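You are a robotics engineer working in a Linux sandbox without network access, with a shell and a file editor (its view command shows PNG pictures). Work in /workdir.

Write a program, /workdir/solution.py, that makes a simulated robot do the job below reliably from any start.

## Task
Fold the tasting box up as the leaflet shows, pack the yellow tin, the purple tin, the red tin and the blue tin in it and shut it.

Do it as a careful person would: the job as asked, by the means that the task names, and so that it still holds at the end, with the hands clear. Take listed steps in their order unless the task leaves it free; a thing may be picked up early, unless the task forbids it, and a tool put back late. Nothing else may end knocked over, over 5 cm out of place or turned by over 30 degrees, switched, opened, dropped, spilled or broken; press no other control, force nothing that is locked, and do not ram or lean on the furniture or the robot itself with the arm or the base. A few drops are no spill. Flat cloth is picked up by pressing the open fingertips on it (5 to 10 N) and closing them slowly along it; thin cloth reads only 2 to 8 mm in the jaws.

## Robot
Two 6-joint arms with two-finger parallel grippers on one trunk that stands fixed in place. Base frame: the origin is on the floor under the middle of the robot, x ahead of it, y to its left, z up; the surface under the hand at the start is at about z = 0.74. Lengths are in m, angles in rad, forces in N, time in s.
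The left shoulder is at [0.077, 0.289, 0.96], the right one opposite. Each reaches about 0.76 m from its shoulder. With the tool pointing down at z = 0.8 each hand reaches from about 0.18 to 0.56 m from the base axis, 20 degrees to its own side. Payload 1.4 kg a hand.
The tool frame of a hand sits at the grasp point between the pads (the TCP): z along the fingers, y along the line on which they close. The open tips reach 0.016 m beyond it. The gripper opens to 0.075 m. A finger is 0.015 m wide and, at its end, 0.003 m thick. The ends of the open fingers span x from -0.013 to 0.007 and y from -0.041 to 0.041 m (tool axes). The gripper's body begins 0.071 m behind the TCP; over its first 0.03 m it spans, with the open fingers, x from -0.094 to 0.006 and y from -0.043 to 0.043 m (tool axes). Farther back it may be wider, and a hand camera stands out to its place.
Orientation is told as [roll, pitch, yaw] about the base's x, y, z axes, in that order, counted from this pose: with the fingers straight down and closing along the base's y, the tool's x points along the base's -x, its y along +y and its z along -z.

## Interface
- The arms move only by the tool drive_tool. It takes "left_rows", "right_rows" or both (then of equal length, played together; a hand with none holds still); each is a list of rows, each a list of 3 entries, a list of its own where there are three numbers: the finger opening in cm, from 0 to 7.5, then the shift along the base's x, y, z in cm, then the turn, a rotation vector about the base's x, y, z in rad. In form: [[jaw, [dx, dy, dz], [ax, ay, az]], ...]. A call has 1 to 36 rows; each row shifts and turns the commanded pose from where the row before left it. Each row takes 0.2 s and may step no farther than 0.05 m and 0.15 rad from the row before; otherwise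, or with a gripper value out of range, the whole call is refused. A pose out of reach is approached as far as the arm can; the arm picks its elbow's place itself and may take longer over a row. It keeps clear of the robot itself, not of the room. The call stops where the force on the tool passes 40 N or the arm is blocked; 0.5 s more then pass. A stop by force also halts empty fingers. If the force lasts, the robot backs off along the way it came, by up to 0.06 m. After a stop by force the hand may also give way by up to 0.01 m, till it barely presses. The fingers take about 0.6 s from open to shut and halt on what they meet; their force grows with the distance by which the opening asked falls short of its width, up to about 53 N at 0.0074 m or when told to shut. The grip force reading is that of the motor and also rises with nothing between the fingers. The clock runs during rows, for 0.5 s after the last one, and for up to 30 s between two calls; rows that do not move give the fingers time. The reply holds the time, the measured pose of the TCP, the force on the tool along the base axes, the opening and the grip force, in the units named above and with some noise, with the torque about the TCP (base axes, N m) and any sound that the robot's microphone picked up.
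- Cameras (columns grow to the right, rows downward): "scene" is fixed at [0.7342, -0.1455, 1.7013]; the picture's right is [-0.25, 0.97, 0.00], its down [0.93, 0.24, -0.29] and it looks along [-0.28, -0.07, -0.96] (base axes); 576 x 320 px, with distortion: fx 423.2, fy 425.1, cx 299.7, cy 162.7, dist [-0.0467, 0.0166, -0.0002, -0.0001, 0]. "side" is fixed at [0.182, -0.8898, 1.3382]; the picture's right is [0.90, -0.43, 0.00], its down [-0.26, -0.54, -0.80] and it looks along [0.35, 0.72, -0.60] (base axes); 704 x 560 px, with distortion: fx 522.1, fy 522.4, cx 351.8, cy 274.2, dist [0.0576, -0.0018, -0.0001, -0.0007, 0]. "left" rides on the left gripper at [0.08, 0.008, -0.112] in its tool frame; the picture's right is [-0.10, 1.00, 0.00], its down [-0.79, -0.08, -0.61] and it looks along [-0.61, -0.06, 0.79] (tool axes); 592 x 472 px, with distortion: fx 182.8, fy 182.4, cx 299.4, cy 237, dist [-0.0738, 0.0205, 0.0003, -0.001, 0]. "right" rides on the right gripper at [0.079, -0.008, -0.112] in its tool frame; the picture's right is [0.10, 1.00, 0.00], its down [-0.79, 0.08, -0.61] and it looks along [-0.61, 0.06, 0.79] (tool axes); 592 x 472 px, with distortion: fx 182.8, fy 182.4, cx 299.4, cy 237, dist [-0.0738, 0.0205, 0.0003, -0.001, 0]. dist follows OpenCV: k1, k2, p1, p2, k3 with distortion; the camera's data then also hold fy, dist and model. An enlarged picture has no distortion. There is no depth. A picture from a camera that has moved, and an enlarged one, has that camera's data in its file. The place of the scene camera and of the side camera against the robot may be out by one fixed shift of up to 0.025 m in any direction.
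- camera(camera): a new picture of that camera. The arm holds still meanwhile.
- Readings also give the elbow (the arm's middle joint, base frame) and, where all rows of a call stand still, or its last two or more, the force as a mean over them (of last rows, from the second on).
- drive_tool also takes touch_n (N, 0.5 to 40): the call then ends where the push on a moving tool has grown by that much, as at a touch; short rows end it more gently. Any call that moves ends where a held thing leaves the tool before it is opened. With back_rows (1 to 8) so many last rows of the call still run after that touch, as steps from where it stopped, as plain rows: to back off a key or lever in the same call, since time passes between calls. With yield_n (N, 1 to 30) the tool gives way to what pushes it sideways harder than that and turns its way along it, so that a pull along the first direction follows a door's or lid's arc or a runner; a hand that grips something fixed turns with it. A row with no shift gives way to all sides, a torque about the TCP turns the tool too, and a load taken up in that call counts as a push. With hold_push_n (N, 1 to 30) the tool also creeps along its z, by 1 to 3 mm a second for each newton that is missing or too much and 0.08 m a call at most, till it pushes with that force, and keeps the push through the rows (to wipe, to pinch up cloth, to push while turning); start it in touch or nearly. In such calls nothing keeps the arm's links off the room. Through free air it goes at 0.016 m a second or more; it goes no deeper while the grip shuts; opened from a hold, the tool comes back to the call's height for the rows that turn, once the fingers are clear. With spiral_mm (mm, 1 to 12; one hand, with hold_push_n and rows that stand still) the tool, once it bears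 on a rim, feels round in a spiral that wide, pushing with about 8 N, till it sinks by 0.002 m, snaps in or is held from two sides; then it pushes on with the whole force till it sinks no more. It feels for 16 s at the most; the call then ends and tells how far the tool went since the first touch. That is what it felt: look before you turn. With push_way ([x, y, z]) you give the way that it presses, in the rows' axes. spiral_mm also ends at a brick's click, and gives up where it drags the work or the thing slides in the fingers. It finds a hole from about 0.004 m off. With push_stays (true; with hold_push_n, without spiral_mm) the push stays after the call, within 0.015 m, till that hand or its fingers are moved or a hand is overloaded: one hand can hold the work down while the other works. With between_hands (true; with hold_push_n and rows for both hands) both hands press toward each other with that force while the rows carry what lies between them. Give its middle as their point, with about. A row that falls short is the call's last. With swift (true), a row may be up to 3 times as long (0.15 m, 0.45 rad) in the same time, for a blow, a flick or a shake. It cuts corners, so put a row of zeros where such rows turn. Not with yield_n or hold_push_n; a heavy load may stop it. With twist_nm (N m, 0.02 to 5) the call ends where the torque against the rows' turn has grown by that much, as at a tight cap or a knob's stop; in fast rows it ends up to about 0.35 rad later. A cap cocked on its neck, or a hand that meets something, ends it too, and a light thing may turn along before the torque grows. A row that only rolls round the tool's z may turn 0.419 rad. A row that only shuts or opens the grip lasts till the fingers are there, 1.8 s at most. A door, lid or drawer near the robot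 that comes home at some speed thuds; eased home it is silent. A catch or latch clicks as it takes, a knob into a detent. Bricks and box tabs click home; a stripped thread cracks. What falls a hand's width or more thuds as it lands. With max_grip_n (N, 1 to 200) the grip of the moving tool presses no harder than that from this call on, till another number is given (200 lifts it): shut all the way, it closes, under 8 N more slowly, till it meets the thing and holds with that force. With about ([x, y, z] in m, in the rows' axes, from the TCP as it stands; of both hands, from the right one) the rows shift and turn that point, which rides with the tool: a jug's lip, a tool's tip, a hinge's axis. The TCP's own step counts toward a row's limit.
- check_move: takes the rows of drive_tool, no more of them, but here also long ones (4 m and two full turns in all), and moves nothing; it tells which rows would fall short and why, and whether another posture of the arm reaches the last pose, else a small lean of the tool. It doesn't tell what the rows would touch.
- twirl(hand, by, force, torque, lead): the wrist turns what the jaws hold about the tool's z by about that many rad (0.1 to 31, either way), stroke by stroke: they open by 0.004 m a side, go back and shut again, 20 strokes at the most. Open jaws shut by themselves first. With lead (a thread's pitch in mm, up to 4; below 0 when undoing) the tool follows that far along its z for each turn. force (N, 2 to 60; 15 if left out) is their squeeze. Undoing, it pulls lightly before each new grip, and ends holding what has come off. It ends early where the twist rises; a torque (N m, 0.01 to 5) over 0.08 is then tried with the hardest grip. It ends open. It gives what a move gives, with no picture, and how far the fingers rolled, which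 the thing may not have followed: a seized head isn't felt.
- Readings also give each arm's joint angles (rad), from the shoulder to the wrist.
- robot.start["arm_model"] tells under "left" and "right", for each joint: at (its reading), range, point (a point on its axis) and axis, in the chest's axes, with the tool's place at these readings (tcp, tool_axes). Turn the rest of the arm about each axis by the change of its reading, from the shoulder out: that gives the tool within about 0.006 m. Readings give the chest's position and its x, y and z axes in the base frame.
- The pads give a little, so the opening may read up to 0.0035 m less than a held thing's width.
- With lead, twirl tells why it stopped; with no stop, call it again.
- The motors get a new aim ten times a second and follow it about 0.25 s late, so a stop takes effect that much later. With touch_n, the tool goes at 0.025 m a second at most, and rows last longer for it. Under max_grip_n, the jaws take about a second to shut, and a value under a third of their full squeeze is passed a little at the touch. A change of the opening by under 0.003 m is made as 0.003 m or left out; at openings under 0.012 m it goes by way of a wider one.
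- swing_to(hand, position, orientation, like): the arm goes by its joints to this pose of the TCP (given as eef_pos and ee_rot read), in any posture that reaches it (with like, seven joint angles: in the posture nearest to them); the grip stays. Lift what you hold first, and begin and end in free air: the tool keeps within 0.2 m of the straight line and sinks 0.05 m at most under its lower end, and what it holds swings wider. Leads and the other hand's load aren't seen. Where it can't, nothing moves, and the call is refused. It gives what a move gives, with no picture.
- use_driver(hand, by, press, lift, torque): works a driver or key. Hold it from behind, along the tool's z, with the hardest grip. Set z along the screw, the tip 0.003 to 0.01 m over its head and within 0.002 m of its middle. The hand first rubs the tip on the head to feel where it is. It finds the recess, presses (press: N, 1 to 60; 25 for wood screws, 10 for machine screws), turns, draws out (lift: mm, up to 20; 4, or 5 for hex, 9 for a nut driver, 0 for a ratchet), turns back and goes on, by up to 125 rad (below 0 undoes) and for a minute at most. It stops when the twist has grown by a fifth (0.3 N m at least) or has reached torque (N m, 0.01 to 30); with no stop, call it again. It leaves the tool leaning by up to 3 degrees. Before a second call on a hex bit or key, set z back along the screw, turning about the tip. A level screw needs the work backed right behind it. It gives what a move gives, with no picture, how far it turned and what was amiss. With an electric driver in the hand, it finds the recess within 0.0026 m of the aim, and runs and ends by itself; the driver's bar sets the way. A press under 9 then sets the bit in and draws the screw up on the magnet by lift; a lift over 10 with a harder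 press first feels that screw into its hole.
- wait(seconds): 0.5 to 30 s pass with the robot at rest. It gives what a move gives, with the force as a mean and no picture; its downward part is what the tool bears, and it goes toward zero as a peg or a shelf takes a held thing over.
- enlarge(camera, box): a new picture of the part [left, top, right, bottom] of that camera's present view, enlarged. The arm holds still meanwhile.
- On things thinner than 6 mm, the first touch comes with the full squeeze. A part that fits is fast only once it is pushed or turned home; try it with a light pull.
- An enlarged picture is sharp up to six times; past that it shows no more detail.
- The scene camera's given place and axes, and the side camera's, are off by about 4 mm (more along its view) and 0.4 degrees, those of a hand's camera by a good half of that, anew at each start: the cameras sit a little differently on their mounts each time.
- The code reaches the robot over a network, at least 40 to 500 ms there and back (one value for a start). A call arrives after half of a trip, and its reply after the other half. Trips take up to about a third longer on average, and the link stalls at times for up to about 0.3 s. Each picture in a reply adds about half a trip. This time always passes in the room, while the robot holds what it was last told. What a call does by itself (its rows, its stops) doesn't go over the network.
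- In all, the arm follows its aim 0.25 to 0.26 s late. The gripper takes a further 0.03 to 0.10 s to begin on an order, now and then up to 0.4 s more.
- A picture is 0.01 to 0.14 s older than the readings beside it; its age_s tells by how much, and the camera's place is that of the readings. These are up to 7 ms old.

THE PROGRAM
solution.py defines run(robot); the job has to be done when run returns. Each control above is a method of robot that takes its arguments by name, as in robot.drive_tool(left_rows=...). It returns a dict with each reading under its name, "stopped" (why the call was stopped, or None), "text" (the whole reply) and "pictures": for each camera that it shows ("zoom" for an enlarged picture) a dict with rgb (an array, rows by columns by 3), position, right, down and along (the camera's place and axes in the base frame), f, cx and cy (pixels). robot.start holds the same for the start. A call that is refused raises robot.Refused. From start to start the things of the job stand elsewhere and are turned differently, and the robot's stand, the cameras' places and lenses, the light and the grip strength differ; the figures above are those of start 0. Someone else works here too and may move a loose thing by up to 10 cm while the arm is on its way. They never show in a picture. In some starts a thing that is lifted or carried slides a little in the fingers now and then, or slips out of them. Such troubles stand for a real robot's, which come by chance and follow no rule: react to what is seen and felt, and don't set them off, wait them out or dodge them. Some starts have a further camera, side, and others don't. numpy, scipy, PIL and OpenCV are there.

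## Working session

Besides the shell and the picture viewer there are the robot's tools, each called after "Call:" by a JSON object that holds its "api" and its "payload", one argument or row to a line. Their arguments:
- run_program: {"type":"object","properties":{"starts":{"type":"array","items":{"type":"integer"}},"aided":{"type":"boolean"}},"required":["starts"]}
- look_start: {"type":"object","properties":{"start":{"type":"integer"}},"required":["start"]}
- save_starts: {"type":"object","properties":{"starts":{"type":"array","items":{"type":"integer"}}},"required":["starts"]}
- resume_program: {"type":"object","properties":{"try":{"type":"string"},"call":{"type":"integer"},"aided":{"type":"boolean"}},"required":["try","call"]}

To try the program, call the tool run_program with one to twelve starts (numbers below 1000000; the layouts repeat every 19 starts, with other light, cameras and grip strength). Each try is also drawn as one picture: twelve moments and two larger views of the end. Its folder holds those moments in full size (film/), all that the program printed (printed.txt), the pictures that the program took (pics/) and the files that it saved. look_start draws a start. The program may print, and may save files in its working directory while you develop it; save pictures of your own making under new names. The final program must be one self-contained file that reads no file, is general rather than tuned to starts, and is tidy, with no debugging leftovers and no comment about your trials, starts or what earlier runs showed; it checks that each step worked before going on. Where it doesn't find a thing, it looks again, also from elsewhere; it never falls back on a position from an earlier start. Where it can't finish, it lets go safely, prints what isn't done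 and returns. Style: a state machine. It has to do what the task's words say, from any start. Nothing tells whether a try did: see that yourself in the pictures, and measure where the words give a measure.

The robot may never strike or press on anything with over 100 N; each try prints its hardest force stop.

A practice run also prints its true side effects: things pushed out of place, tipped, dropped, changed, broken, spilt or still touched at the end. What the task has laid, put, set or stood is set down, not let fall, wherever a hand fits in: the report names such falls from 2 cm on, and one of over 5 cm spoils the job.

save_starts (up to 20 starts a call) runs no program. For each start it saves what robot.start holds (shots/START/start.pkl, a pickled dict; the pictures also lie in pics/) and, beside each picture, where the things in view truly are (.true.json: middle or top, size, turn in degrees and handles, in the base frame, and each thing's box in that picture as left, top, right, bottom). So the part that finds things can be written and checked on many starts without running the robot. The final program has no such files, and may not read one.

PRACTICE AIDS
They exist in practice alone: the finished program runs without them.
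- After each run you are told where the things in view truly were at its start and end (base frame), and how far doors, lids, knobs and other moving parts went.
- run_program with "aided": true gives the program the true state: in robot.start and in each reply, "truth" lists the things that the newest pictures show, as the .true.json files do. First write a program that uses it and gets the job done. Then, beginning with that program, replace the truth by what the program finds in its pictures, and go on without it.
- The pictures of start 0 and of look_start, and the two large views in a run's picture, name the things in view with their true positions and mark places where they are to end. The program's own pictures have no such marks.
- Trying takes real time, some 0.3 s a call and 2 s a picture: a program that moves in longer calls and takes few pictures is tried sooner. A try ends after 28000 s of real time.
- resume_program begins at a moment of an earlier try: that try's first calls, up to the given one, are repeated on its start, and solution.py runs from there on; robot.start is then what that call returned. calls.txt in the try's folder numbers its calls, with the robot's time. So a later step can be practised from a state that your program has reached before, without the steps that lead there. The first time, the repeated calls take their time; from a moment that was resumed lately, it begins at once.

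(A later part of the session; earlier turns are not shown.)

```bash
cd /workdir && cat src/d_see.py
```

```text
# ---------------------------------------------------------------- seeing

def sample(image, pixels):
    pixels = np.asarray(pixels, np.float32)
    flat = pixels.reshape(len(pixels), -1, 2)
    values = cv2.remap(image, flat[..., 0], flat[..., 1], cv2.INTER_LINEAR, borderMode=cv2.BORDER_REPLICATE)
    return values.reshape(pixels.shape[:-1] + image.shape[2:])


class View:
    """A picture with its camera."""

    def __init__(self, picture):
        self.rgb = cv2.GaussianBlur(picture["rgb"].astype(np.float32), (0, 0), 0.7)
        self.eye = np.array(picture["position"], float)
        axes = np.column_stack([picture["right"], picture["down"], picture["along"]])
        self.axes = Rotation.from_matrix(axes).as_matrix()
        self.focal = np.array([picture["f"], picture.get("fy", picture["f"])])
        self.middle = np.array([picture["cx"], picture["cy"]])
        self.lens = np.array(picture.get("dist", np.zeros(5)), float)
        self.size = np.array(self.rgb.shape[1::-1])
        self.blocked = np.zeros(self.rgb.shape[:2], np.uint8)
        self.light = np.log(self.rgb.mean(axis=2) + 8)

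    def balance(self, grey):
        """grey is the table's colour; what is redder than that is warm."""
        self.even = (self.rgb * (grey[0] / grey)).astype(np.float32)
        red, blue = self.even[..., 0], self.even[..., 2]
        self.warm = red - blue
        self.warmth = self.warm / (red + blue + 16)

    def ground(self, pixels, height=TABLE):
        """The points at this height that the pixels show."""
        flat = cv2.undistortPoints(((pixels - self.middle) / self.focal).reshape(-1, 1, 2), np.eye(3), self.lens)[:, 0]
        rays = np.c_[flat, np.ones(len(flat))] @ self.axes.T
        return self.eye + rays * (height - self.eye[2]) / np.minimum(rays[:, 2:], -0.05)

    def card(self):
        """How much like card each pixel is, from 0 to 1."""
        return np.clip((self.warmth - 0.11) / 0.07, 0, 1) * np.clip((0.36 - self.warmth) / 0.07, 0, 1)

    def project(self, points, eye=None, axes=None):
        local = (points - (self.eye if eye is None else eye)) @ (self.axes if axes is None else axes)
        flat = local[..., :2] / np.maximum(local[..., 2:], 0.25 * np.linalg.norm(local, axis=-1, keepdims=True))
        x, y = flat[..., 0], flat[..., 1]
        k1, k2, p1, p2 = self.lens[:4]
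        r2 = x * x + y * y
        scale = 1 + k1 * r2 + k2 * r2 * r2
        bent = np.stack([x * scale + 2 * p1 * x * y + p2 * (r2 + 2 * x * x), y * scale + p1 * (r2 + 2 * y * y) + 2 * p2 * x * y], -1)
        return bent * self.focal + self.middle

    def block(self, balls, spare=2.0):
        """Marks the pixels that these balls hide."""
        for ball in balls:
            local = (ball[:3] - self.eye) @ self.axes
            far = np.linalg.norm(local)
            if far < ball[3] + 0.02 or local[2] < 0.1 * far:
                continue
            a = unit(np.cross(ball[:3] - self.eye, self.axes[:, 0] + 0.37 * self.axes[:, 1]))
            b = unit(np.cross(ball[:3] - self.eye, a))
            angles = np.arange(12) * np.pi / 6
            ring = ball[:3] + (ball[3] + spare * MM) * (np.outer(np.cos(angles), a) + np.outer(np.sin(angles), b))
            cv2.fillConvexPoly(self.blocked, np.round(self.project(ring)).astype(np.int32), 1)

    def block_trunk(self):
        """Marks the pixels that the beam in front of the robot hides."""
        for y in np.arange(-0.42, 0.41, 0.04):
            for x in (0.02, 0.08):
                corners = np.array([(x + a, y + b, z) for a in (0, 0.062) for b in (0, 0.04) for z in (0.78, 0.842)])
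                if (((corners - self.eye) @ self.axes[:, 2]) > 0.02).all():
                    cv2.fillConvexPoly(self.blocked, cv2.convexHull(np.round(self.project(corners)).astype(np.int32)), 1)

    def shows(self, pixels, border=4):
        inside = ((pixels > border) & (pixels < self.size - 1 - border)).all(axis=-1)
        return inside & (sample(self.blocked, pixels) == 0)


class Rims:
    """The points of the card's rims that a view should show, and the way out of the card at each."""

    def __init__(self, view, box, names):
        frames, parts = box.frames(), []
        for index, panel in enumerate(PANELS):
            if panel.name in names:
                R, t = frames[panel.name]
                look = (view.eye - t) @ R - panel.rim
                face = -np.sign(np.sum(look * panel.rim_normals, axis=1)) * np.sign(look[:, 2])
                flat = panel.rim + np.outer(face * CARD / 2, Z)
                points = flat @ R.T + t
                beyond = np.cross(np.cross(Z, panel.rim_normals), look)
                beyond *= np.sign(np.sum(beyond * (panel.rim_normals + np.outer(face, Z)), axis=1))[:, None]
                beyond = beyond / np.linalg.norm(beyond, axis=1, keepdims=True) @ R.T
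                parts.append((np.full(len(flat), index), points, np.cross(Z, panel.rim_normals) @ R.T, beyond,
                              np.abs(look[:, 2])))
        panel, points, along, beyond, over = (np.concatenate(part) for part in zip(*parts))
        pixels = view.project(points)
        tangent = view.project(points + MM * along) - pixels
        scale = np.linalg.norm(tangent, axis=1)
        normal = tangent[:, ::-1] * [1, -1] / (scale[:, None] + 1e-9)
        normal *= np.sign(np.sum(normal * (view.project(points + MM * beyond) - pixels), axis=1))[:, None]
        far = np.linalg.norm(points - view.eye, axis=1)
        probe = np.maximum(2.5 * MM, 2 * far / view.focal[0])[:, None]
        own, behind = np.split(box.hit(view.eye, np.vstack([points, points + probe * beyond])), 2)
        keep = view.shows(pixels) & (own > 1 - 6 * MM / far) & (behind > 1 + np.maximum(9 * MM / far, 6 * MM / (over + 1e-6)))
        self.panel, self.points, self.pixels, self.normal = panel[keep], points[keep], pixels[keep], normal[keep]
        self.outline = np.isinf(behind[keep])
        self.weight = np.minimum(1.0, scale[keep] * 5 / 3)

    def slopes(self, view, box):
        """How far (pixels) each point moves across its rim with the camera's place and turn, the box's, and each fold."""
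        pull = np.column_stack([np.sum((view.project(self.points + 1e-5 * way) - self.pixels) * self.normal, axis=1) / 1e-5
                                for way in np.eye(3)])
        columns = [-pull, -np.cross(self.points - view.eye, pull), pull[:, :2], np.cross(self.points - box.centre, pull)[:, 2:]]
        frames = box.frames()
        for index, panel in enumerate(PANELS):
            R, t = frames[panel.name]
            swing = np.cross(self.points - R @ panel.crease - t, pull) @ R @ np.cross(panel.out, Z)
            columns.append((swing * CARRIES[index, self.panel])[:, None])
        return np.hstack(columns)

    def contrast(self, view, reach):
        """How much like a rim (about 1 for a clear one) the picture is at each step of a pixel across each point."""
        steps = np.arange(-reach - 1, reach + 2)
        across = self.pixels[:, None] + steps[:, None] * self.normal[:, None]
        pixels = across[:, :, None] + np.array([-1.5, 0, 1.5])[:, None] * (self.normal[:, ::-1] * [1, -1])[:, None, None]
        warm, light = sample(view.warm, pixels).mean(axis=2), sample(view.light, pixels).mean(axis=2)
        cooler = (warm[:, :-2] - warm[:, 2:]) / (0.25 * np.exp(light[:, :-2]))
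        shade = (light[:, 2:] - light[:, :-2]) / 0.12
        shade = np.maximum(shade, -0.5 * shade)
        shown = view.shows(across[:, 1:-1])
        on_grey = self.outline & ((warm / np.exp(light))[:, -2:].min(axis=1) < 0.2)
        return np.where(on_grey[:, None], cooler, np.where(self.outline[:, None], np.maximum(cooler, 0.5 * shade), shade)) * shown

    def search(self, view, reach):
        """The offset (pixels) of the rim found across each point, and how far to trust it."""
        contrast = self.contrast(view, reach + 1)
        left, mid, right = contrast[:, :-2], contrast[:, 1:-1], contrast[:, 2:]
        steps = np.arange(-reach, reach + 1)
        merit = np.minimum(mid, 0.8) * (mid >= left) * (mid >= right) * (np.minimum(left, right) != 0) * np.exp(-0.5 * (steps / reach) ** 2)
        row, best = np.arange(len(merit)), merit.argmax(axis=1)
        left, mid, right = left[row, best], mid[row, best], right[row, best]
        offset = steps[best] + np.clip(0.5 * (right - left) / np.maximum(2 * mid - left - right, 1e-6), -0.5, 0.5)
        trust = np.clip((mid - 0.15) / 0.35, 0, 1) * (merit[row, best] > 0) * np.where(self.outline, 1.0, 0.4)
        return offset, trust * self.weight


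def fit_box(view, box, prior, names, reaches):
    """Moves the camera, the box and its folds until the rims of the named panels lie on those in the picture.

    prior is the covariance of the camera's place and turn, the box's place and yaw, and the folds. Gives the box, the
    change, its covariance, and how much of the outline was found and should have been.
    """
    spread, start, view = np.linalg.cholesky(prior), box, copy.copy(view)
    eye, axes, x = view.eye, view.axes, np.zeros(len(prior))
    for reach in reaches:
        rims = Rims(view, box, names)
        if rims.outline.sum() < 15:
            return start, np.zeros(len(prior)), prior, 0.0, 1.0
        offset, trust = rims.search(view, reach)
        slope, step = rims.slopes(view, box) @ spread, np.zeros(len(x))
        for width in (reach, reach / 2, reach / 3, reach / 4, reach / 4):
            weight = trust / (1 + ((offset - slope @ step) / max(width, 0.8)) ** 2) ** 2 / (0.7 + 0.25 * reach) ** 2
            system = slope.T @ (slope * weight[:, None]) + np.eye(len(x))
            step = np.linalg.solve(system, slope.T @ (weight * offset) - x)
        x = x + step
        change = spread @ x
        view.eye, view.axes = eye + change[:3], turn(change[3:6]) @ axes
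        box = Box(*(start.centre[:2] + change[6:8]), start.yaw + change[8],
                  {panel.name: start.folds[panel.name] + d for panel, d in zip(PANELS, change[9:])})
    found = (np.abs(offset - slope @ step) < 1.3) & (trust > 0.1)
    DEBUG[:] = (rims, offset, trust, found, view)  # DEV
    weight = rims.weight * rims.outline
    return box, change, spread @ np.linalg.solve(system, spread.T), weight @ found, weight.sum()


DEBUG = []  # DEV
def scan_fold(view, box, name, angles, names):
    """For each angle of a crease, how well the rims of the named panels are borne out by the picture."""
    scores = []
    for angle in angles:
        rims = Rims(view, box.folded({name: angle}), names)
        contrast = rims.contrast(view, 2) * [0.6, 0.9, 1, 0.9, 0.6] if len(rims.panel) else np.zeros((0, 1))
        scores.append(rims.weight @ (np.clip(contrast.max(axis=1), 0, 1) - np.where(rims.outline, 0.45, 0.3)))
    return np.array(scores)


def search_box(view, box, shifts, yaws):
    """The place among these shifts and turns of the box where it covers most card and has least card around it."""
    frames = box.frames()
    inside = np.vstack([(0.8 * p.rim[::4] + 0.2 * p.corners.mean(axis=0)) @ frames[p.name][0].T + frames[p.name][1] for p in PANELS])
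    grid = np.stack(np.meshgrid(np.arange(-380, 240, 18.0), np.arange(-190, 191, 18.0), [0.0]), -1).reshape(-1, 3)
    ground = box.centre + grid @ frames[None][0].T * MM
    covered = np.isfinite(box.hit(view.eye, ground))
    apart = np.linalg.norm(ground[:, None] - ground[covered], axis=2).min(axis=1)
    around = ground[(apart > 10 * MM) & (apart < 38 * MM)]
    points = np.vstack([inside, around]) - box.centre
    signs = np.r_[np.full(len(inside), 1 / len(inside)), np.full(len(around), -1 / len(around))]
    card = cv2.GaussianBlur(np.where(view.blocked > 0, 0, view.card() - 0.5).astype(np.float32), (0, 0), 2)
    card[[0, -1]] = card[:, [0, -1]] = 0
    best = (-np.inf, box)
    for yaw in yaws:
        scores = sample(card, view.project(points @ turn(yaw * Z).T + box.centre + shifts[:, None])) @ signs
        if scores.max() > best[0]:
            best = (scores.max(), box.place(*(box.centre + shifts[scores.argmax()])[:2], box.yaw + yaw))
    return best[1]


def square_grid(half, step):
    steps = np.arange(-half, half + step / 2, step)
    return np.stack(np.meshgrid(steps, steps, [0.0]), -1).reshape(-1, 3)


TINS = {"yellow": (43, 7, 0.48), "purple": (283, 22, 0.2), "red": (6, 11, 0.38), "blue": (219, 18, 0.25)}
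TIN_RADIUS, TIN_HEIGHT = 0.024, 0.033
RING = np.array([heading(angle) for angle in np.arange(24) * np.pi / 12])
LABEL_SHAPE = 0.0222 * RING + TIN_HEIGHT * Z
TIN_SHAPE = np.vstack([0.023 * RING, 0.023 * RING + 0.025 * Z, LABEL_SHAPE])


def fit_outline(view, pixels, shape, floor, slack):
    """Where a shape has to stand for its outline to be that of some pixels, and the share of it that then agrees."""
    middle = shape[:, 2].mean()
    first = view.ground(pixels.mean(axis=0), floor + middle)[0] - middle * Z
    size = np.sqrt(cv2.contourArea(cv2.convexHull(view.project(first + shape).astype(np.float32))))
    if not max(15, 0.25 * size ** 2) < len(pixels) < 1.6 * size ** 2 or not 0.1 < first[0] < 0.85 or abs(first[1]) > 0.6:
        return None, 0.0
    ends = pixels[(pixels @ RING[:, :2].T).argmax(axis=0)]
    shown, reach = view.shows(ends + 2 * RING[:, :2], 1), np.sum(ends * RING[:, :2], axis=1) + 0.3

    def misses(shift):
        return ((view.project(first + shape + [*shift, 0]) @ RING[:, :2].T).max(axis=0) - reach) * shown / (slack * (1.2 + 0.05 * size))

    fit = least_squares(misses, [0, 0], loss="soft_l1", x_scale=0.01)
    return first + [*fit.x, 0], np.sum(shown & (np.abs(fit.fun) < 1)) / max(shown.sum(), 20)


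def find_tin(view, colour, floor=TABLE):
    """Where the foot of a tin stands and how much of its outline, or that of its lid's label, bears that out, from 0 to 1."""
    hue, spread, least = TINS[colour]
    hsv = cv2.cvtColor(view.even, cv2.COLOR_RGB2HSV)
    mask = (np.abs(wrap((hsv[..., 0] - hue) * DEG)) < spread * DEG) & (hsv[..., 1] > least) & (hsv[..., 1] * hsv[..., 2] > 10)
    _, labels, stats, middles = cv2.connectedComponentsWithStats(mask.astype(np.uint8))
    coloured = np.argwhere((labels > 0) & (stats[labels, cv2.CC_STAT_AREA] > 4))[:, ::-1]
    found = [(None, 0.0)]
    for label in 1 + np.argsort(-stats[1:, cv2.CC_STAT_AREA])[:5]:
        foot = view.ground(middles[label], floor + TIN_HEIGHT / 2)[0] - TIN_HEIGHT / 2 * Z
        size = np.sqrt(cv2.contourArea(cv2.convexHull(view.project(foot + TIN_SHAPE).astype(np.float32))))
        near = coloured[np.linalg.norm(coloured - middles[label], axis=1) < 1.1 * size]
        if stats[label, cv2.CC_STAT_AREA] > 150 and unit(view.eye - foot)[2] > 0.68:
            found.append(fit_outline(view, np.argwhere(labels == label)[:, ::-1], LABEL_SHAPE, floor, 0.45))
        if len(near):
            found.append(fit_outline(view, near, TIN_SHAPE, floor, 1))
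    return max(found, key=lambda pair: pair[1])


FINGER_OUTLINE = np.array([(-43, 0, -40), (-20.5, 0, -5), (-5, 0, 14.3), (6.5, 0, 14.3), (6.5, 2.66, 14.3), (8, 6.55, -14.4),
                           (8, 19.3, -45)]) * MM


def camera_slip(view, pose, gap):
    """How far (tool axes) a hand's camera sits from its given place, by the outline of the fingers in its picture."""
    edges, counts = np.diff(FINGER_OUTLINE, axis=0), [8, 7, 4, 2, 8, 10]
    half = np.vstack([a + np.outer((np.arange(n) + 0.5) / n, e) for a, e, n in zip(FINGER_OUTLINE, edges, counts)]) + gap / 2 * Y
    ways = np.repeat(edges, counts, axis=0) / 20
    points = pose.p + np.vstack([half, half * [1, -1, 1]]) @ pose.R.T
    ways = np.vstack([ways, ways * [-1, 1, -1]]) @ pose.R.T
    slip, rows = np.zeros(3), np.arange(len(points))
    for reach in (9, 6, 3, 2):
        pixels = view.project(points - slip)
        normal = (view.project(points - slip + ways) - pixels)[:, ::-1] * [1, -1]
        normal *= np.sign(normal[0] @ (view.project(pose.p) - pixels[0])) / np.linalg.norm(normal, axis=1, keepdims=True)
        steps = np.arange(-reach - 2, reach + 3)
        profile = sample(view.rgb.mean(axis=2), pixels[:, None] + steps[:, None] * normal[:, None])
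        rise = profile[:, 2:] - profile[:, :-2]
        best = rise[:, 1:-1].argmax(axis=1) + 1
        left, mid, right = rise[rows, best - 1], rise[rows, best], rise[rows, best + 1]
        found = pixels + (steps[best + 1] + np.clip(0.5 * (right - left) / np.maximum(2 * mid - left - right, 1e-6), -0.5, 0.5))[:, None] * normal
        trust = np.clip((mid - 5) / 10, 0, 1)
        slip = least_squares(lambda s: np.r_[2 * trust * np.sum((view.project(points - s) - found) * normal, axis=1), s / 0.004],
                             slip, loss="cauchy", x_scale=MM).x
    return slip @ pose.R


class Belief:
    """Where the box is, how it is folded and how far the arms and the scene camera are off, with the covariance."""

    BOX, FOLDS, SCENE = slice(0, 3), slice(3, 3 + len(PANELS)), slice(20, 26)
    LASTING, PASSING = {"left": slice(26, 32), "right": slice(32, 38)}, {"left": slice(38, 44), "right": slice(44, 50)}
    PASSING_SPREAD = np.array([0.15, 0.2, 0.25, 0.45, 0.45, 0.3]) * DEG

    def __init__(self):
        lasting = np.array([0.5, 0.7, 0.9, 1.8, 1.8, 2.5]) * DEG
        self.box, self.errors, self.found, self.share = Box(0.38, -0.1, 90 * DEG), np.zeros(50), 0.0, 0.0
        self.spread = np.diag(np.r_[np.ones(3), [0.1 * DEG] * len(PANELS), [0.013] * 3, [0.3 * DEG] * 3, lasting, lasting,
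                                    np.tile(self.PASSING_SPREAD, 2)] ** 2)

    def offset(self, arm):
        return self.errors[self.LASTING[arm.name]] + self.errors[self.PASSING[arm.name]]

    def forget(self, part, spread):
        self.spread[part, :] = self.spread[:, part] = 0
        self.spread[part, part] = np.diag(np.square(spread))

    def moved(self, shift=0.003, yaw=1 * DEG, to=None):
        """The box may have moved by about this much, from where it was or from the place given."""
        self.box = self.box if to is None else self.box.place(*to)
        self.spread[self.BOX, self.BOX] += np.diag(np.square([shift, shift, yaw]))

    def expect(self, name, angle, doubt):
        """A crease should now stand at about this angle (degrees)."""
        index = 3 + NAMES.index(name)
        self.box = self.box.folded({name: angle * DEG})
        self.forget(slice(index, index + 1), [doubt * DEG])

    def doubt(self, name):
        index = 3 + NAMES.index(name)
        return np.sqrt(self.spread[index, index])

    def placed(self, view):
        """The view with its camera where it is believed to be."""
        view = copy.copy(view)
        if view.arm:
            hand = view.arm.pose(view.joints + self.offset(view.arm))
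            view.eye, view.axes = hand.p + hand.R @ view.mount[0], hand.R @ view.mount[1]
        else:
            view.eye, view.axes = view.mount[0] + self.errors[20:23], turn(self.errors[23:26]) @ view.mount[1]
        return view

    def fit(self, view, names, reaches):
        """Learns from the rims of the named panels in a view."""
        view, link = self.placed(view), np.zeros((26, len(self.errors)))
        link[6:, :20] = np.eye(20)
        if view.arm:
            link[:6, self.LASTING[view.arm.name]] = link[:6, self.PASSING[view.arm.name]] = view.arm.rates(view.joints, view.eye)
        else:
            link[:6, self.SCENE] = np.eye(6)
        prior = link @ self.spread @ link.T + np.diag(np.r_[[0.2 * MM] * 3, [0.1 * DEG] * 3, [1e-5] * 20] ** 2)
        self.box, change, spread, self.found, due = fit_box(view, self.box, prior, names, reaches)
        gain = np.linalg.solve(prior, link @ self.spread).T
        self.errors += gain @ change
        self.spread -= gain @ (prior - spread) @ gain.T
        self.spread = (self.spread + self.spread.T) / 2
        self.share = self.found / due

    def after(self, view):
        """The belief after a view: first the panels whose folds are known are fitted, then the others are sought."""
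        unknown = [name for name in NAMES if self.doubt(name) > 6 * DEG]
        known = [name for name in NAMES if not any(name in carried_by(each) for each in unknown)]
        first = copy.deepcopy(self)
        first.fit(view, known, (14, 9, 5, 3, 2))
        if not unknown:
            return first
        placed = first.placed(view)
        for name in unknown:
            loose = {each for other in unknown[unknown.index(name) + 1:] for each in carried_by(other)}
            steps = np.arange(-50 if "ear" in name else 0, 136, 2.5) * DEG - self.box.folds[name]
            scores = scan_fold(placed, first.box, name, self.box.folds[name] + steps, set(carried_by(name)) - loose)
            scores -= np.log(1 + (steps / self.doubt(name)) ** 2)
            best = scores.argmax()
            likely = np.exp(0.7 * (scores - scores[best]))
            doubt = np.sqrt(np.average((steps - steps[best]) ** 2, weights=likely))
            first.box = first.box.folded({name: self.box.folds[name] + steps[best]})
            first.expect(name, first.box.folds[name] / DEG, max(4, doubt / DEG))
        first.moved(0.001, 0.3 * DEG)
        first.fit(view, NAMES, (4, 3, 2))
        return first


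class Eyes:
    """Takes pictures and keeps the belief."""

    def __init__(self, body):
        self.body, self.belief, self.mounts, self.greys = body, Belief(), {}, {}
        self.tins, self.seen = {}, None

    @property
    def box(self):
        return self.belief.box

    def picture(self, camera):
        return self.body.robot.camera(camera=camera)["pictures"][camera]

    def view(self, arm=None):
        """A new picture of a hand's camera or the scene camera, with the arms masked."""
        name = arm.name if arm else "scene"
        view = View(self.picture(name))
        view.arm, view.mount = arm, (view.eye, view.axes)
        if arm:
            read = arm.read
            if name not in self.mounts:
                self.mounts[name] = ((view.eye - read.p) @ read.R + camera_slip(view, read, arm.gap), read.R.T @ view.axes)
            view.mount, view.joints = self.mounts[name], arm.joints(arm.now) - arm.offset
            self.belief.spread[Belief.PASSING[name], Belief.PASSING[name]] += np.diag(Belief.PASSING_SPREAD ** 2)
        view = self.belief.placed(view)
        for other in self.body.arms:
            view.block(other.balls(other.now, other.gap), 2 if other is arm else 10)
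        view.block_trunk()
        pixels = view.project(square_grid(0.3, 0.01) * [0.55, 1, 0] + [0.42, -0.05, TABLE])
        colours = sample(view.rgb, pixels)[view.shows(pixels)] + 1
        if len(colours) > (800 if name in self.greys else 50):
            ranked = colours[np.argsort(colours[:, 0] / colours[:, 2])]
            self.greys[name] = np.median(ranked[len(ranked) // 10:len(ranked) // 5], axis=0)
        view.balance(self.greys.get(name, np.array([1.15, 1.08, 1.0])))
        return view

    def spot_tins(self, view, colours, least=0.5):
        """Notes where a view shows these tins; gives those that it does show."""
        found = {colour: find_tin(view, colour) for colour in colours}
        found = {colour: place for colour, (place, share) in found.items() if share >= least}
        self.tins.update(found)
        return found

    def follow_tins(self):
        """Notes the tins that the newest look shows well away from where they were."""
        for colour, known in list(self.tins.items()):
            place, share = find_tin(self.seen, colour)
            if share >= 0.6 and np.linalg.norm(place - known) > 0.03:
                self.tins[colour] = place

    def look(self, arm=None, far=0.12, turned=30 * DEG):
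        """Looks at the box, and seeks it that far around if it is not where it should be; tells whether it was found."""
        whole = self.view(arm)
        view = copy.copy(whole)
        view.blocked = whole.blocked.copy()
        view.block([np.r_[place + TIN_HEIGHT / 2 * Z, 0.029] for place in self.tins.values()], 3)
        self.belief.moved(0.002, 0.6 * DEG)
        best = self.belief.after(view)
        if best.share < 0.8:
            place = search_box(view, self.box, square_grid(far, far / 15), np.linspace(-turned, turned, 17))
            if np.linalg.norm(place.centre - best.box.centre) > 0.008 or abs(place.yaw - best.box.yaw) > 4 * DEG:
                other = copy.deepcopy(self.belief)
                other.box = place
                other.forget(Belief.BOX, [0.02, 0.02, 6 * DEG])
                best = max(best, other.after(view), key=lambda belief: belief.found * belief.share)
        self.share = best.share
        if best.share > 0.5:
            for colour, place in self.tins.items():
                if self.box.holds(place):
                    self.tins[colour] = best.box.centre + turn((best.box.yaw - self.box.yaw) * Z) @ (place - self.box.centre)
            self.belief = best
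            for each in self.body.arms:
                each.correct(best.offset(each))
        self.seen = self.belief.placed(whole)
        return best.share > 0.5
```

```bash
cd /workdir && cat src/b_model.py src/i_job.py && cat dev/dbg.py && cat dev/off.py
```

```text
# ---------------------------------------------------------------- the box

CARD = 3 * MM


def mirrored(half):
    return half + [(u, -v) for u, v in reversed(half)]


def blank_panels():
    """name: (parent, a point of its crease, the way it points when flat, outline), in mm on the flat blank."""
    panels = {
        "base": (None, (0, 0), (1, 0), mirrored([(81.5, 81.5), (-81.5, 81.5)])),
        "front wall": ("base", (81.5, 0), (1, 0), mirrored([(131.5, 83), (81.5, 83)])),
        "wall top": ("front wall", (131.5, 0), (1, 0), mirrored([(138.5, 78.5), (131.5, 78.5)])),
        "inner wall": ("wall top", (138.5, 0), (1, 0), mirrored([(186.5, 75.7), (138.5, 78.5)])),
        "back wall": ("base", (-81.5, 0), (-1, 0), mirrored([(-81.5, 81.5), (-131.5, 81.5)])),
        "lid": ("back wall", (-131.5, 0), (-1, 0), mirrored([(-131.5, 77.5), (-284.5, 77.5)])),
        "tuck": ("lid", (-284.5, 0), (-1, 0), mirrored([(-284.5, 72), (-327.3, 61)])),
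    }
    for hand, s in (("right ", 1), ("left ", -1)):
        for name, parent, (u, v), (du, dv), outline in [
            ("side", "base", (0, 81.5), (0, 1), [(78.2, 81.5), (78.2, 131.5), (-78.3, 131.5), (-78.3, 81.5)]),
            ("front ear", hand + "side", (78.2, 106), (1, 0), [(138, 84.3), (138, 119), (118.5, 129.3), (78.2, 129.3), (78.2, 84.3)]),
            ("back ear", hand + "side", (-78.3, 106), (-1, 0),
             [(-78.3, 84.3), (-78.3, 129.5), (-115, 129.5), (-135.5, 119.5), (-135.5, 84.3)]),
            ("wing", "lid", (-222, 77.5), (0, 1),
             [(-138, 77.5), (-140.7, 86.3), (-147, 95.5), (-157, 104.6), (-170, 112.8), (-184, 119), (-262.5, 119), (-278, 77.5)]),
            ("tab", "inner wall", (186.5, 44), (1, 0), [(189.3, 26.7), (189.3, 61.7), (186.5, 61.7), (186.5, 26.7)]),
        ]:
            panels[hand + name] = (parent, (u, s * v), (du, s * dv), [(a, s * b) for a, b in outline[::s]])
    return panels


class Panel:
    """A convex piece of the blank, with points along its rim."""

    def __init__(self, name, parent, crease, out, outline):
        self.name, self.parent = name, parent
        self.crease, self.out = np.array([*crease, 1.5]) * MM, np.array([*out, 0.0])
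        self.corners = np.c_[outline, np.full(len(outline), 1.5)] * MM
        edges = np.roll(self.corners, -1, axis=0) - self.corners
        lengths = np.linalg.norm(edges, axis=1)
        self.normals = np.cross(edges / lengths[:, None], Z)
        self.limits = np.sum(self.normals * self.corners, axis=1)
        counts = (lengths / (5 * MM)).astype(int)
        self.rim = np.vstack([c + np.outer((np.arange(n) + 0.5) / max(n, 1), e) for c, e, n in zip(self.corners, edges, counts)])
        self.rim_normals = np.repeat(self.normals, counts, axis=0)


PANELS = [Panel(name, *data) for name, data in blank_panels().items()]
PANEL = {panel.name: panel for panel in PANELS}
NAMES = list(PANEL)
FRONT, LID, WINGS = ("front wall", "wall top", "inner wall"), ("back wall", "lid", "tuck"), ("left wing", "right wing")


def carried_by(name):
    """A panel and all that hangs on it."""
    names = [name]
    for panel in PANELS:
        if panel.parent in names:
            names.append(panel.name)
    return names


CARRIES = np.array([[other in carried_by(name) and name != "base" for other in NAMES] for name in NAMES])


class Box:
    """Where the box lies and how it is folded; u points to its front wall, v to its right side."""

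    def __init__(self, x, y, yaw, folds=None):
        self.centre, self.yaw = np.array([x, y, TABLE]), yaw
        self.u, self.v = heading(yaw), heading(yaw + np.pi / 2)
        self.folds = {panel.name: 0.0 for panel in PANELS} | (folds or {})

    def at(self, u, v, z=0.0):
        """The point with these box coordinates (mm)."""
        return self.centre + (u * self.u + v * self.v + z * Z) * MM

    def holds(self, point):
        """Whether a point is over the base."""
        return max(abs((point - self.centre) @ self.u), abs((point - self.centre) @ self.v)) < 0.08

    def place(self, x, y, yaw):
        return Box(x, y, yaw, self.folds)

    def folded(self, folds):
        return Box(*self.centre[:2], self.yaw, self.folds | folds)

    def toward(self, other, share):
        return self.place(*(self.centre + share * (other.centre - self.centre))[:2], self.yaw + share * wrap(other.yaw - self.yaw))

    def distance(self, other):
        return np.linalg.norm(other.centre - self.centre), abs(wrap(other.yaw - self.yaw))

    def frames(self):
        """For each panel (R, t) that takes points of the flat blank to the base frame."""
        frames = {None: (np.column_stack([self.u, self.v, Z]), self.centre)}
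        for panel in PANELS:
            R, t = frames[panel.parent]
            fold = turn(self.folds[panel.name] * np.cross(panel.out, Z))
            frames[panel.name] = (R @ fold, t + R @ (panel.crease - fold @ panel.crease))
        return frames

    def point(self, name, u, v, z=1.5):
        """Where a point of a panel (mm on the flat blank) is now."""
        R, t = self.frames()[name]
        return R @ np.array([u, v, z]) * MM + t

    def rims(self):
        """Points along the rims of all panels."""
        frames = self.frames()
        return np.vstack([np.vstack([panel.corners, panel.rim[::3]]) @ frames[panel.name][0].T + frames[panel.name][1] for panel in PANELS])

    def hit(self, eye, points):
        """How far along the way from eye to each of the points (1 is at the point) the card is met first."""
        first, frames = np.full(len(points), np.inf), self.frames()
        for panel in PANELS:
            R, t = frames[panel.name]
            start, ways = (eye - t) @ R, (points - eye) @ R
            share = (1.5 * MM - start[2]) / np.where(np.abs(ways[:, 2]) < 1e-9, 1e-9, ways[:, 2])
            inside = ((start + share[:, None] * ways) @ panel.normals.T < panel.limits + 0.8 * MM).all(axis=1)
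            first = np.where(inside & (share > 0), np.minimum(first, share), first)
        return first

    def gap(self, balls, names=NAMES):
        """The least distance between these balls and the named panels."""
        frames, least = self.frames(), np.inf
        for name in names:
            R, t = frames[name]
            local = (balls[:, :3] - t) @ R
            beside = np.maximum((local @ PANEL[name].normals.T - PANEL[name].limits).max(axis=1), 0)
            least = min(least, (np.hypot(beside, local[:, 2] - CARD / 2) - CARD / 2 - balls[:, 3]).min())
        return least


# ---------------------------------------------------------------- the job

class State(enum.Enum):
    SURVEY = "finding the blank and the tins"
    RIGHT_SIDE = "raising the right side"
    LEFT_SIDE = "raising the left side"
    BACK_EARS = "folding the back ears in"
    FRONT_EARS = "folding the front ears in"
    FRONT_WALL = "folding the front wall over and locking it"
    PACK = "packing the tins"
    LID = "raising the back wall and the lid"
    WINGS = "folding the wings in"
    TUCK = "folding the tuck in"
    SHUT = "shutting the lid"
    DONE = "done"


SPOTS = ((-33, -33), (-33, 33), (29, -33), (29, 33))
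SURVEYS = [((0.29, 0.2, 0.9), (0.31, -0.2, 0.9)), ((0.24, 0.36, 0.93), (0.27, -0.4, 0.93)), ((0.4, 0.2, 0.92), (0.38, -0.12, 0.92))]
ATTEMPTS = 4


class Job(Folder):
    """The state machine: each state does one step, checks it and gives the next state."""

    def __init__(self, robot):
        super().__init__(robot)
        self.state, self.failures = State.SURVEY, dict.fromkeys(State, 0)

    def run(self):
        while self.state is not State.DONE:
            try:
                self.state = getattr(self, self.state.name.lower())()
            except Exception as trouble:
                self.failures[self.state] += 1
                self.let_go()
                if self.failures[self.state] >= ATTEMPTS * (2 if self.state in (State.RIGHT_SIDE, State.PACK) else 1):
                    states = list(State)
                    print("Stopped: %s. Not done: %s." % (trouble, "; ".join(each.value for each in states[states.index(self.state):-1])))
                    return
                self.take_stock()
        print("The box is folded, packed and shut.")

    def take_stock(self):
        """After trouble: the box may have moved, and the creases in hand may stand anyhow."""
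        if self.state is State.SURVEY:
            return
        loose = {State.RIGHT_SIDE: carried_by("right side"), State.LEFT_SIDE: carried_by("left side"),
                 State.BACK_EARS: ("left back ear", "right back ear"), State.FRONT_EARS: ("left front ear", "right front ear"),
                 State.FRONT_WALL: FRONT, State.PACK: ()}.get(self.state, carried_by("back wall"))
        self.eyes.belief.moved(0.01, 3 * DEG)
        self.expect(20, dict.fromkeys(loose))
        for arm in (None, self.left, self.right):
            self.eyes.look(arm)
            self.eyes.follow_tins()
        if self.state in (State.RIGHT_SIDE, State.LEFT_SIDE):
            self.berths = plan_berths(self.body, self.table)

    def survey(self):
        views, found = [], False
        self.eyes.belief.forget(Belief.BOX, [0.02, 0.02, 0.1])
        for places in [None] + SURVEYS:
            for arm, place in zip(self.body.arms, places or ()):
                self.travel(arm, Pose(place, DOWN), OPEN).go()
            for arm in (None, self.right, self.left):
                found = self.eyes.look(arm, *(() if found else (0.24, 64 * DEG))) or found
                self.eyes.spot_tins(self.eyes.seen, TINS if arm is not self.right else set(TINS) - set(self.tins))
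                views.append(self.eyes.seen)
            if places and found and len(self.tins) == len(TINS):
                break
        if not found:
            raise Trouble("the blank is not in sight")
        if len(self.tins) < len(TINS):
            self.seek_tins(set(TINS) - set(self.tins))
        self.table = Table([self.eyes.belief.placed(view) for view in views], self.box, list(self.tins.values()))
        self.berths = plan_berths(self.body, self.table)
        return State.RIGHT_SIDE

    def side(self, name):
        least = min(8 + 3 * self.failures[self.state], 14)
        self.make_room(name)
        self.travel(self.left, fingertips(self.box, self.left, (200, 0, 130), 20)).go()
        for flap in STAGES[:2] if self.berths["left side"] == self.berths[name] else (name,):
            if self.fold(flap) <= least:
                self.lift_flap(flap, least)
        for top in (158, 163):
            if self.fold(name) < 87:
                self.raise_side(name, top)
        if self.fold(name) < 80:
            raise Trouble("the %s does not stay up" % name)

    def right_side(self):
        self.side("right side")
        return State.LEFT_SIDE

    def left_side(self):
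        self.side("left side")
        return State.BACK_EARS

    def ears(self, stage, arm):
        holder, names = self.body.other(arm), ["%s %s" % (hand, stage[:-1]) for hand in ("left", "right")]
        self.make_room(stage)
        self.hover(arm)
        self.hover(holder, OPEN)
        self.see(holder)
        self.hold_down(holder, stage, 18)
        for name in names:
            for top in (147, 153):
                if self.fold(name) < 78:
                    self.fold_ear(arm, name, top * DEG)
        self.lift_off(holder)
        if min(self.fold(name) for name in names) < 70:
            raise Trouble("the %s do not stay in" % stage)

    def back_ears(self):
        self.ears("back ears", self.right)
        return State.FRONT_EARS

    def front_ears(self):
        self.ears("front ears", self.left)
        return State.FRONT_WALL

    def front_wall(self):
        self.make_room("front wall")
        if sum(self.fold(name) for name in FRONT) < 10:
            self.rest(self.left)
            self.lift_flap("inner wall", 8)
        self.hold_down(self.right, "front wall", 25)
        clicks = self.body.clicks
        for along in (0, 40, -40) if self.roll_front() else ():
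            if along == 0 or self.body.clicks < clicks + 2:
                self.press_wall_top(along)
        self.lift_off(self.right)
        if self.body.clicks < clicks + 2:
            self.expect(20, dict.fromkeys(FRONT, 60))
            raise Trouble("the tabs did not click home")
        self.expect(0.5, dict.fromkeys(FRONT + ("left side", "right side", "left front ear", "right front ear"), 90))
        self.hover(self.left, OPEN)
        self.see(self.left)
        return State.PACK

    def unpacked(self):
        """The tins that are not on a spot in the box, those astray in it first, and the spots that are free."""
        spots, colours = list(SPOTS), []
        for colour in TINS:
            if colour not in self.tins:
                self.seek_tins([colour])
            taken = [spot for spot in spots if np.linalg.norm((self.tins[colour] - self.box.at(*spot))[:2]) < 0.015]
            spots.remove(taken[0]) if taken else colours.append(colour)
        return sorted(colours, key=lambda colour: not self.box.holds(self.tins[colour])), spots

    def check_tins(self):
        """Looks into the box from above; tells whether all tins are in their places."""
        self.travel(self.left, fingertips(self.box, self.left, (10, 0, 120), 10), OPEN).go(max_grip_n=FULL_GRIP)
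        self.see(self.left)
        unseen = set(TINS) - set(self.eyes.spot_tins(self.eyes.seen, TINS, 0.8))
        if unseen:
            self.rest(self.left)
            self.eyes.spot_tins(self.eyes.view(), unseen, 0.8)
        return not self.unpacked()[0]

    def pack(self):
        self.rest(self.right)
        for _ in range(12):
            colours, spots = self.unpacked()
            if not colours and self.check_tins():
                self.tins.clear()
                return State.LID
            for colour in colours[:1]:
                astray = self.box.holds(self.tins[colour])
                spot = min(spots, key=lambda each: astray * np.linalg.norm(self.tins[colour] - self.box.at(*each)))
                if not astray and self.plan_carry(colour, self.box.at(*spot, 3))[0] < 0:
                    self.park(colour, self.needed_room("front wall"))
                self.carry(colour, lambda: self.box.at(*spot, 3))
        raise Trouble("not all tins are in their places")

    def lid(self):
        self.slide()
        self.hold_front()
        if self.fold("back wall") + self.fold("lid") < 8:
            self.lift_flap("tuck", 8)
        if self.fold("back wall") + self.fold("lid") < 48:
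            self.raise_lid()
        if self.fold("back wall") + self.fold("lid") < 48:
            raise Trouble("the lid does not stay up")
        return State.WINGS

    def wings(self):
        self.slide()
        self.hold_front()
        for name in WINGS:
            for least in (86, 84, 80):
                if self.fold(name) < least:
                    self.fold_wing(name)
            if self.fold(name) < 78:
                raise Trouble("the %s does not stay in" % name)
        return State.TUCK

    def tuck(self):
        self.slide()
        self.press_front()
        for least in (44, 40):
            if self.fold("tuck") < least:
                self.fold_tuck()
        if self.fold("tuck") < 35:
            raise Trouble("the tuck does not stay in")
        return State.SHUT

    def shut(self):
        self.slide()
        self.press_front()
        self.raise_back()
        self.bring_lid_over()
        self.tuck_in()
        self.expect(3, {"back wall": 88, "tuck": 86})
        self.expect(15, {"lid": 90})
        self.rest(self.right)
        self.see(self.left)
        if self.fold("back wall") + self.fold("lid") < 173:
            raise Trouble("the lid does not stay shut")
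        self.rest(self.left)
        return State.DONE


def run(robot):
    Job(robot).run()


# ---- development helpers
import pickle, sys, io, base64, time, zlib, traceback
np.set_printoptions(precision=3, suppress=True, linewidth=170)
OPT = dict(fix=False, until=None, probe=(), resume=None, quiet=False, tries=None)
J = [None]; _LOG = []
def log(*a, loud=False):
    line = ' '.join(map(str, a)); _LOG.append(line)
    if loud and not OPT['quiet']: print(line[:150])
    if not OPT['quiet']:
        with open('log.txt', 'a') as f: f.write(line + '\n')
def _where():
    f = sys._getframe(1); names = []
    while f:
        n = f.f_code.co_name
        if n[0] not in '_<' and n not in ('go', 'send', 'queue', 'to', 'follow', 'swing', 'by', 'stay', 'rise', 'look', 'view', 'see', 'drive_tool', 'clamp'): names.append(n)
        f = f.f_back
    return '<'.join(names[:2]) if names[0] in ('land', 'travel', 'lift_off', 'hover', 'rest', 'swing_flap', 'step') else names[0]
def _short(k): return ''.join(w[0] for w in k.split())
def _names(T): return {t['name'].replace('tasting box ', '').replace('lid wing', 'wing').replace('lid flap', 'tuck'): t for t in T or []}
def probe(tag='', want=None):
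    job = J[0]; th = {}; want = want or OPT.get('want') or ()
    for cam in OPT.get('cams') or ('scene', 'right', 'left'):
        th.update(_names(job.body.robot.camera(camera=cam).get('truth')))
        if all(w in map(_short, th) for w in want): break
    t = th.get('tasting box'); a = {_short(k): t_['now'] for k, t_ in th.items() if 'now' in t_}
    extra = ''
    if all(k in a for k in ('fw', 'wt', 'iw')) and 'iw' in want:
        f, w, i = np.cumsum([a['fw'], a['wt'], a['iw']]) * DEG; extra = 'tab u %.2f z %.2f' % (81.5 + 50 * np.cos(f) + 7 * np.cos(w) + 50.8 * np.cos(i), 1.5 + 50 * np.sin(f) + 7 * np.sin(w) + 50.8 * np.sin(i))
    log('      true', tag, ' '.join('%s=%.1f' % (k, v) for k, v in a.items() if (k in want if want else abs(v) > 0.6)), extra, t and '%s tilt %.0f' % (t['centre'][:2], t['tilt']))
_go = Body.go
def _loud_go(self, carrying=False, **options):
    moving = [a for a in self.arms if a.steps]; where = _where()
    try:
        _go(self, carrying, **options)
    finally:
        b = J[0].box; A = np.array([b.u, b.v, Z]); f = lambda v: ','.join('%.0f' % x for x in v)
        log('%4.0f %s' % (self.reading['t'], where), *['%s g%.1f/%.0f at %s P %s F %s off %s' % (a.name[0].upper(), a.gap / MM, a.grip, f(A @ (a.now.tip - b.centre) / MM), f(A @ a.push), f(A @ a.force), f(A @ (a.now.tip - a.aim.tip) / MM)) for a in moving])
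    if where.split('<')[-1] in OPT['probe']: probe()
Body.go = _loud_go
_send = Body.send
def _loud_send(self, *a):
    out = _send(self, *a); r = self.reading
    odd = [l[:110] for l in r['text'].split('\n') if l and not l.startswith(('left_', 'right_', 't:', 'chest', 'left joints', 'right joints', 'truth'))]
    if odd: log('   * t%.0f' % r['t'], *odd[:2])
    if r['stopped']:
        m = re.search(r'row (\d+)', r['stopped']); k = out[min(int(m[1]), len(out)) - 1] if m else out[-1]
        for arm, tr in a[0].items(): log('     stop', arm.name[0], 'cmd-read', (tr[k][0].p - arm.read.p) * 1000, turn_of(tr[k][0].R @ arm.read.R.T), 'F', arm.force, 'gap', arm.gap, arm.grip)
    elif OPT.get('drift'):
        for arm in a[0]:
            if not arm.push.any(): log('     drift', arm.name[0], (arm.read.p - arm.sent.p) * 1000, turn_of(arm.read.R @ arm.sent.R.T))
    return out
Body.send = _loud_send
_regain = Arm.regain
def _loud_regain(self):
    a = (self.read.p - self.sent.p) * 1000; _regain(self); log('   regain', self.name[0], a, (self.read.p - self.sent.p) * 1000, turn_of(self.read.R @ self.sent.R.T), self.astray, 't%.0f' % self.body.reading['t'])
Arm.regain = _loud_regain
Arm.astray = Arm.afloat = False
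_queue = Arm.queue; _warned = [np.zeros(3), 0]
def _loud_queue(self, aim, jaw, push, point):
    _queue(self, aim, jaw, push, point)
    out = np.linalg.norm(self.command.p - self.loaded(aim, push, point).p)
    if np.linalg.norm(aim.tip - _warned[0]) < 0.015 and out < _warned[1] + 0.003: return
    o = self.body.other(self); A = self.balls(aim, max(jaw, min(self.gap, 0.02))); job = J[0]
    g = dict(joint=self.margin(aim) / 10, trunk=0.003 - np.linalg.norm(self.command.p - self.loaded(aim, push, point).p), self=gap_between(A[:HAND], A[-5:]) - 0.036, other=gap_between(A, o.balls(o.aim, o.jaw)) - 0.008,
             leaflet=job.table.gap(A).min() - 0.004 if job.table else 1, tins=1 if _where() in ('pick', 'carry') else gap_to_tins(A, job.tins.values()) - 0.002)
    bad = {k: round(float(v) * 1000) for k, v in g.items() if v < 0}
    if bad: _warned[:] = aim.tip, out; log('!!', _where(), self.name[0], aim.tip, bad)
Arm.queue = _loud_queue
class _P(pickle.Pickler):
    def persistent_id(self, o):
        if isinstance(o, type) and globals().get(o.__name__) is o: return o.__name__
        if o is J[0].body.robot: return 'robot'
        if isinstance(o, View): return 'view'
        if isinstance(o, State): return 'State.' + o.name
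        if isinstance(o, dict) and 'rgb' in o: return 'view'
def freeze(job):
    f = io.BytesIO(); _P(f).dump(job); return zlib.compress(f.getvalue())
def thaw(blob, robot):
    class U(pickle.Unpickler):
        def persistent_load(self, n): return robot if n == 'robot' else None if n == 'view' else State[n[6:]] if n.startswith('State.') else globals()[n]
    return U(io.BytesIO(zlib.decompress(blob))).load()
def _picture(self, camera):
    r = self.body.robot.camera(camera=camera); self.truth = r.get('truth'); self.count = getattr(self, 'count', 0) + 1
    p = dict(r['pictures'][camera]); p['rgb'] = cv2.imencode('.png', p['rgb'])[1]
    pickle.dump(dict(cam=camera, picture=p, truth=self.truth, job=freeze(J[0]), where=_where()), open('look%03d.pkl' % self.count, 'wb'))
    return r['pictures'][camera]
Eyes.picture = _picture
def _report(self, arm, loose):
    b = self.box; th = _names(self.truth); t = th.get('tasting box')
    log('  look%d %s q%.2f' % (self.count, arm.name[0] if arm else 's', self.share), '%.3f %.3f %.0f' % (*b.centre[:2], b.yaw / DEG), 'err %.0f %.0f %.0f%s' % (*((b.centre - t['centre'])[:2] * 1000), wrap(b.yaw - (t['yaw'] - 90) * DEG) / DEG, ' tilt %.0f' % t['tilt'] if t['tilt'] else '') if t else '',
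        ' '.join('%s=%.0f~%.0f/%s' % (_short(k), b.folds[k] / DEG, self.belief.doubt(k) / DEG, '%.0f' % th[k]['now'] if k in th else '?') for k in b.folds if k != 'base' and (k in loose or k in th and abs(th[k]['now'] - b.folds[k] / DEG) > 4)))
_look = Eyes.look
def _loud_look(self, arm=None, *a, **k):
    loose = [n for n in NAMES if self.belief.doubt(n) > 3.5 * DEG]
    ok = _look(self, arm, *a, **k); _report(self, arm, loose)
    if OPT['fix']:
        for n, t in _names(self.truth).items():
            if 'now' in t and n in NAMES and abs(t['now'] - self.box.folds[n] / DEG) > 4: self.belief.expect(n, t['now'], 1.5)
    return ok
Eyes.look = _loud_look
_spot = Eyes.spot_tins
def _loud_spot(self, view, colours, *a):
    out = _spot(self, view, colours, *a); T = [t for t in self.truth or [] if t['name'] == 'tin']
    def near(p):
        t = min(T, key=lambda t: np.linalg.norm((p - t['centre'])[:2])); return 'err %.0f %.0f z%.3f tilt %.0f' % (*((p - t['centre'])[:2] * 1000), t['centre'][2], t['tilt'])
    if colours: log('  tins%d' % self.count, *['%s %s' % (c[0], '%.3f %.3f %s;' % (*out[c][:2], near(out[c]) if T else '') if c in out else '-;') for c in colours])
    return out
Eyes.spot_tins = _loud_spot
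class _Halt(BaseException): pass
def _wrap_state(name):
    f = getattr(Job, name)
    def _state(self):
        if OPT['until'] == name or OPT['tries'] is not None and sum(self.failures.values()) > OPT['tries']: raise _Halt
        if not OPT['quiet']: open('save_%s_%d.bin' % (name, self.failures[self.state]), 'wb').write(freeze(self))
        log('== %s t%.1f cpu %.0f' % (name, self.body.reading['t'], time.process_time()))
        try: return f(self)
        except Exception as e:
            if not isinstance(e, Trouble): log('CRASH', traceback.format_exc()[-900:]); log('CRASH', repr(e), loud=True)
            log('TROUBLE %s t%.0f %s: %s' % (name, self.body.reading['t'], [fr.name for fr in traceback.extract_tb(e.__traceback__) if fr.name[0] != '_'][-3:], e), loud=True); raise
    setattr(Job, name, _state)
for _s in list(State)[:-1]: _wrap_state(_s.name.lower())
def _mark(name):
    f = getattr(Job, name); n = [0]
    def _marked(self, *a, **k):
        if not any(arm.steps for arm in self.body.arms):
            open('save_%s_%d.bin' % (name, n[0]), 'wb').write(freeze(self)); n[0] += 1; log('== %s t%.1f' % (name, self.body.reading['t']))
        return f(self, *a, **k)
    setattr(Job, name, _marked)
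def run(robot):
    for name in () if OPT['quiet'] else ('seat_tabs', 'roll_front', 'raise_lid', 'fold_wing', 'fold_tuck', 'raise_back', 'bring_lid_over', 'tuck_in'): _mark(name)
    job = J[0] = thaw(base64.b64decode(OPT['resume']), robot) if OPT['resume'] else Job(robot); t0 = time.time()
    if OPT['resume']: job.failures = dict.fromkeys(State, 0)
    try: globals().get('experiment', Job.run)(job)
    except _Halt: pass
    log('END %s t%.0f real %.0f cpu %.0f looks %d' % (job.state.name, job.body.reading['t'], time.time() - t0, time.process_time(), getattr(job.eyes, "count", 0)), loud=True)
# offline replay of saved looks
import sys,glob,os,pickle,time
exec(''.join(open(f).read() for f in sorted(glob.glob('/workdir/src/*.py')))+open('/workdir/dev/dbg.py').read())
OPT['quiet']=True; Eyes.look=_look; Eyes.spot_tins=_spot
def load(path):
    d=pickle.load(open(path,'rb')); job=J[0]=thaw(d['job'],None); p=dict(d['picture']); p['rgb']=cv2.imdecode(p['rgb'],1)
    job.eyes.picture=lambda cam:p; d['arm']=getattr(job.body,d['cam'],None); d['th']=_names(d['truth']); d['rgb']=p['rgb']
    return job,d
```

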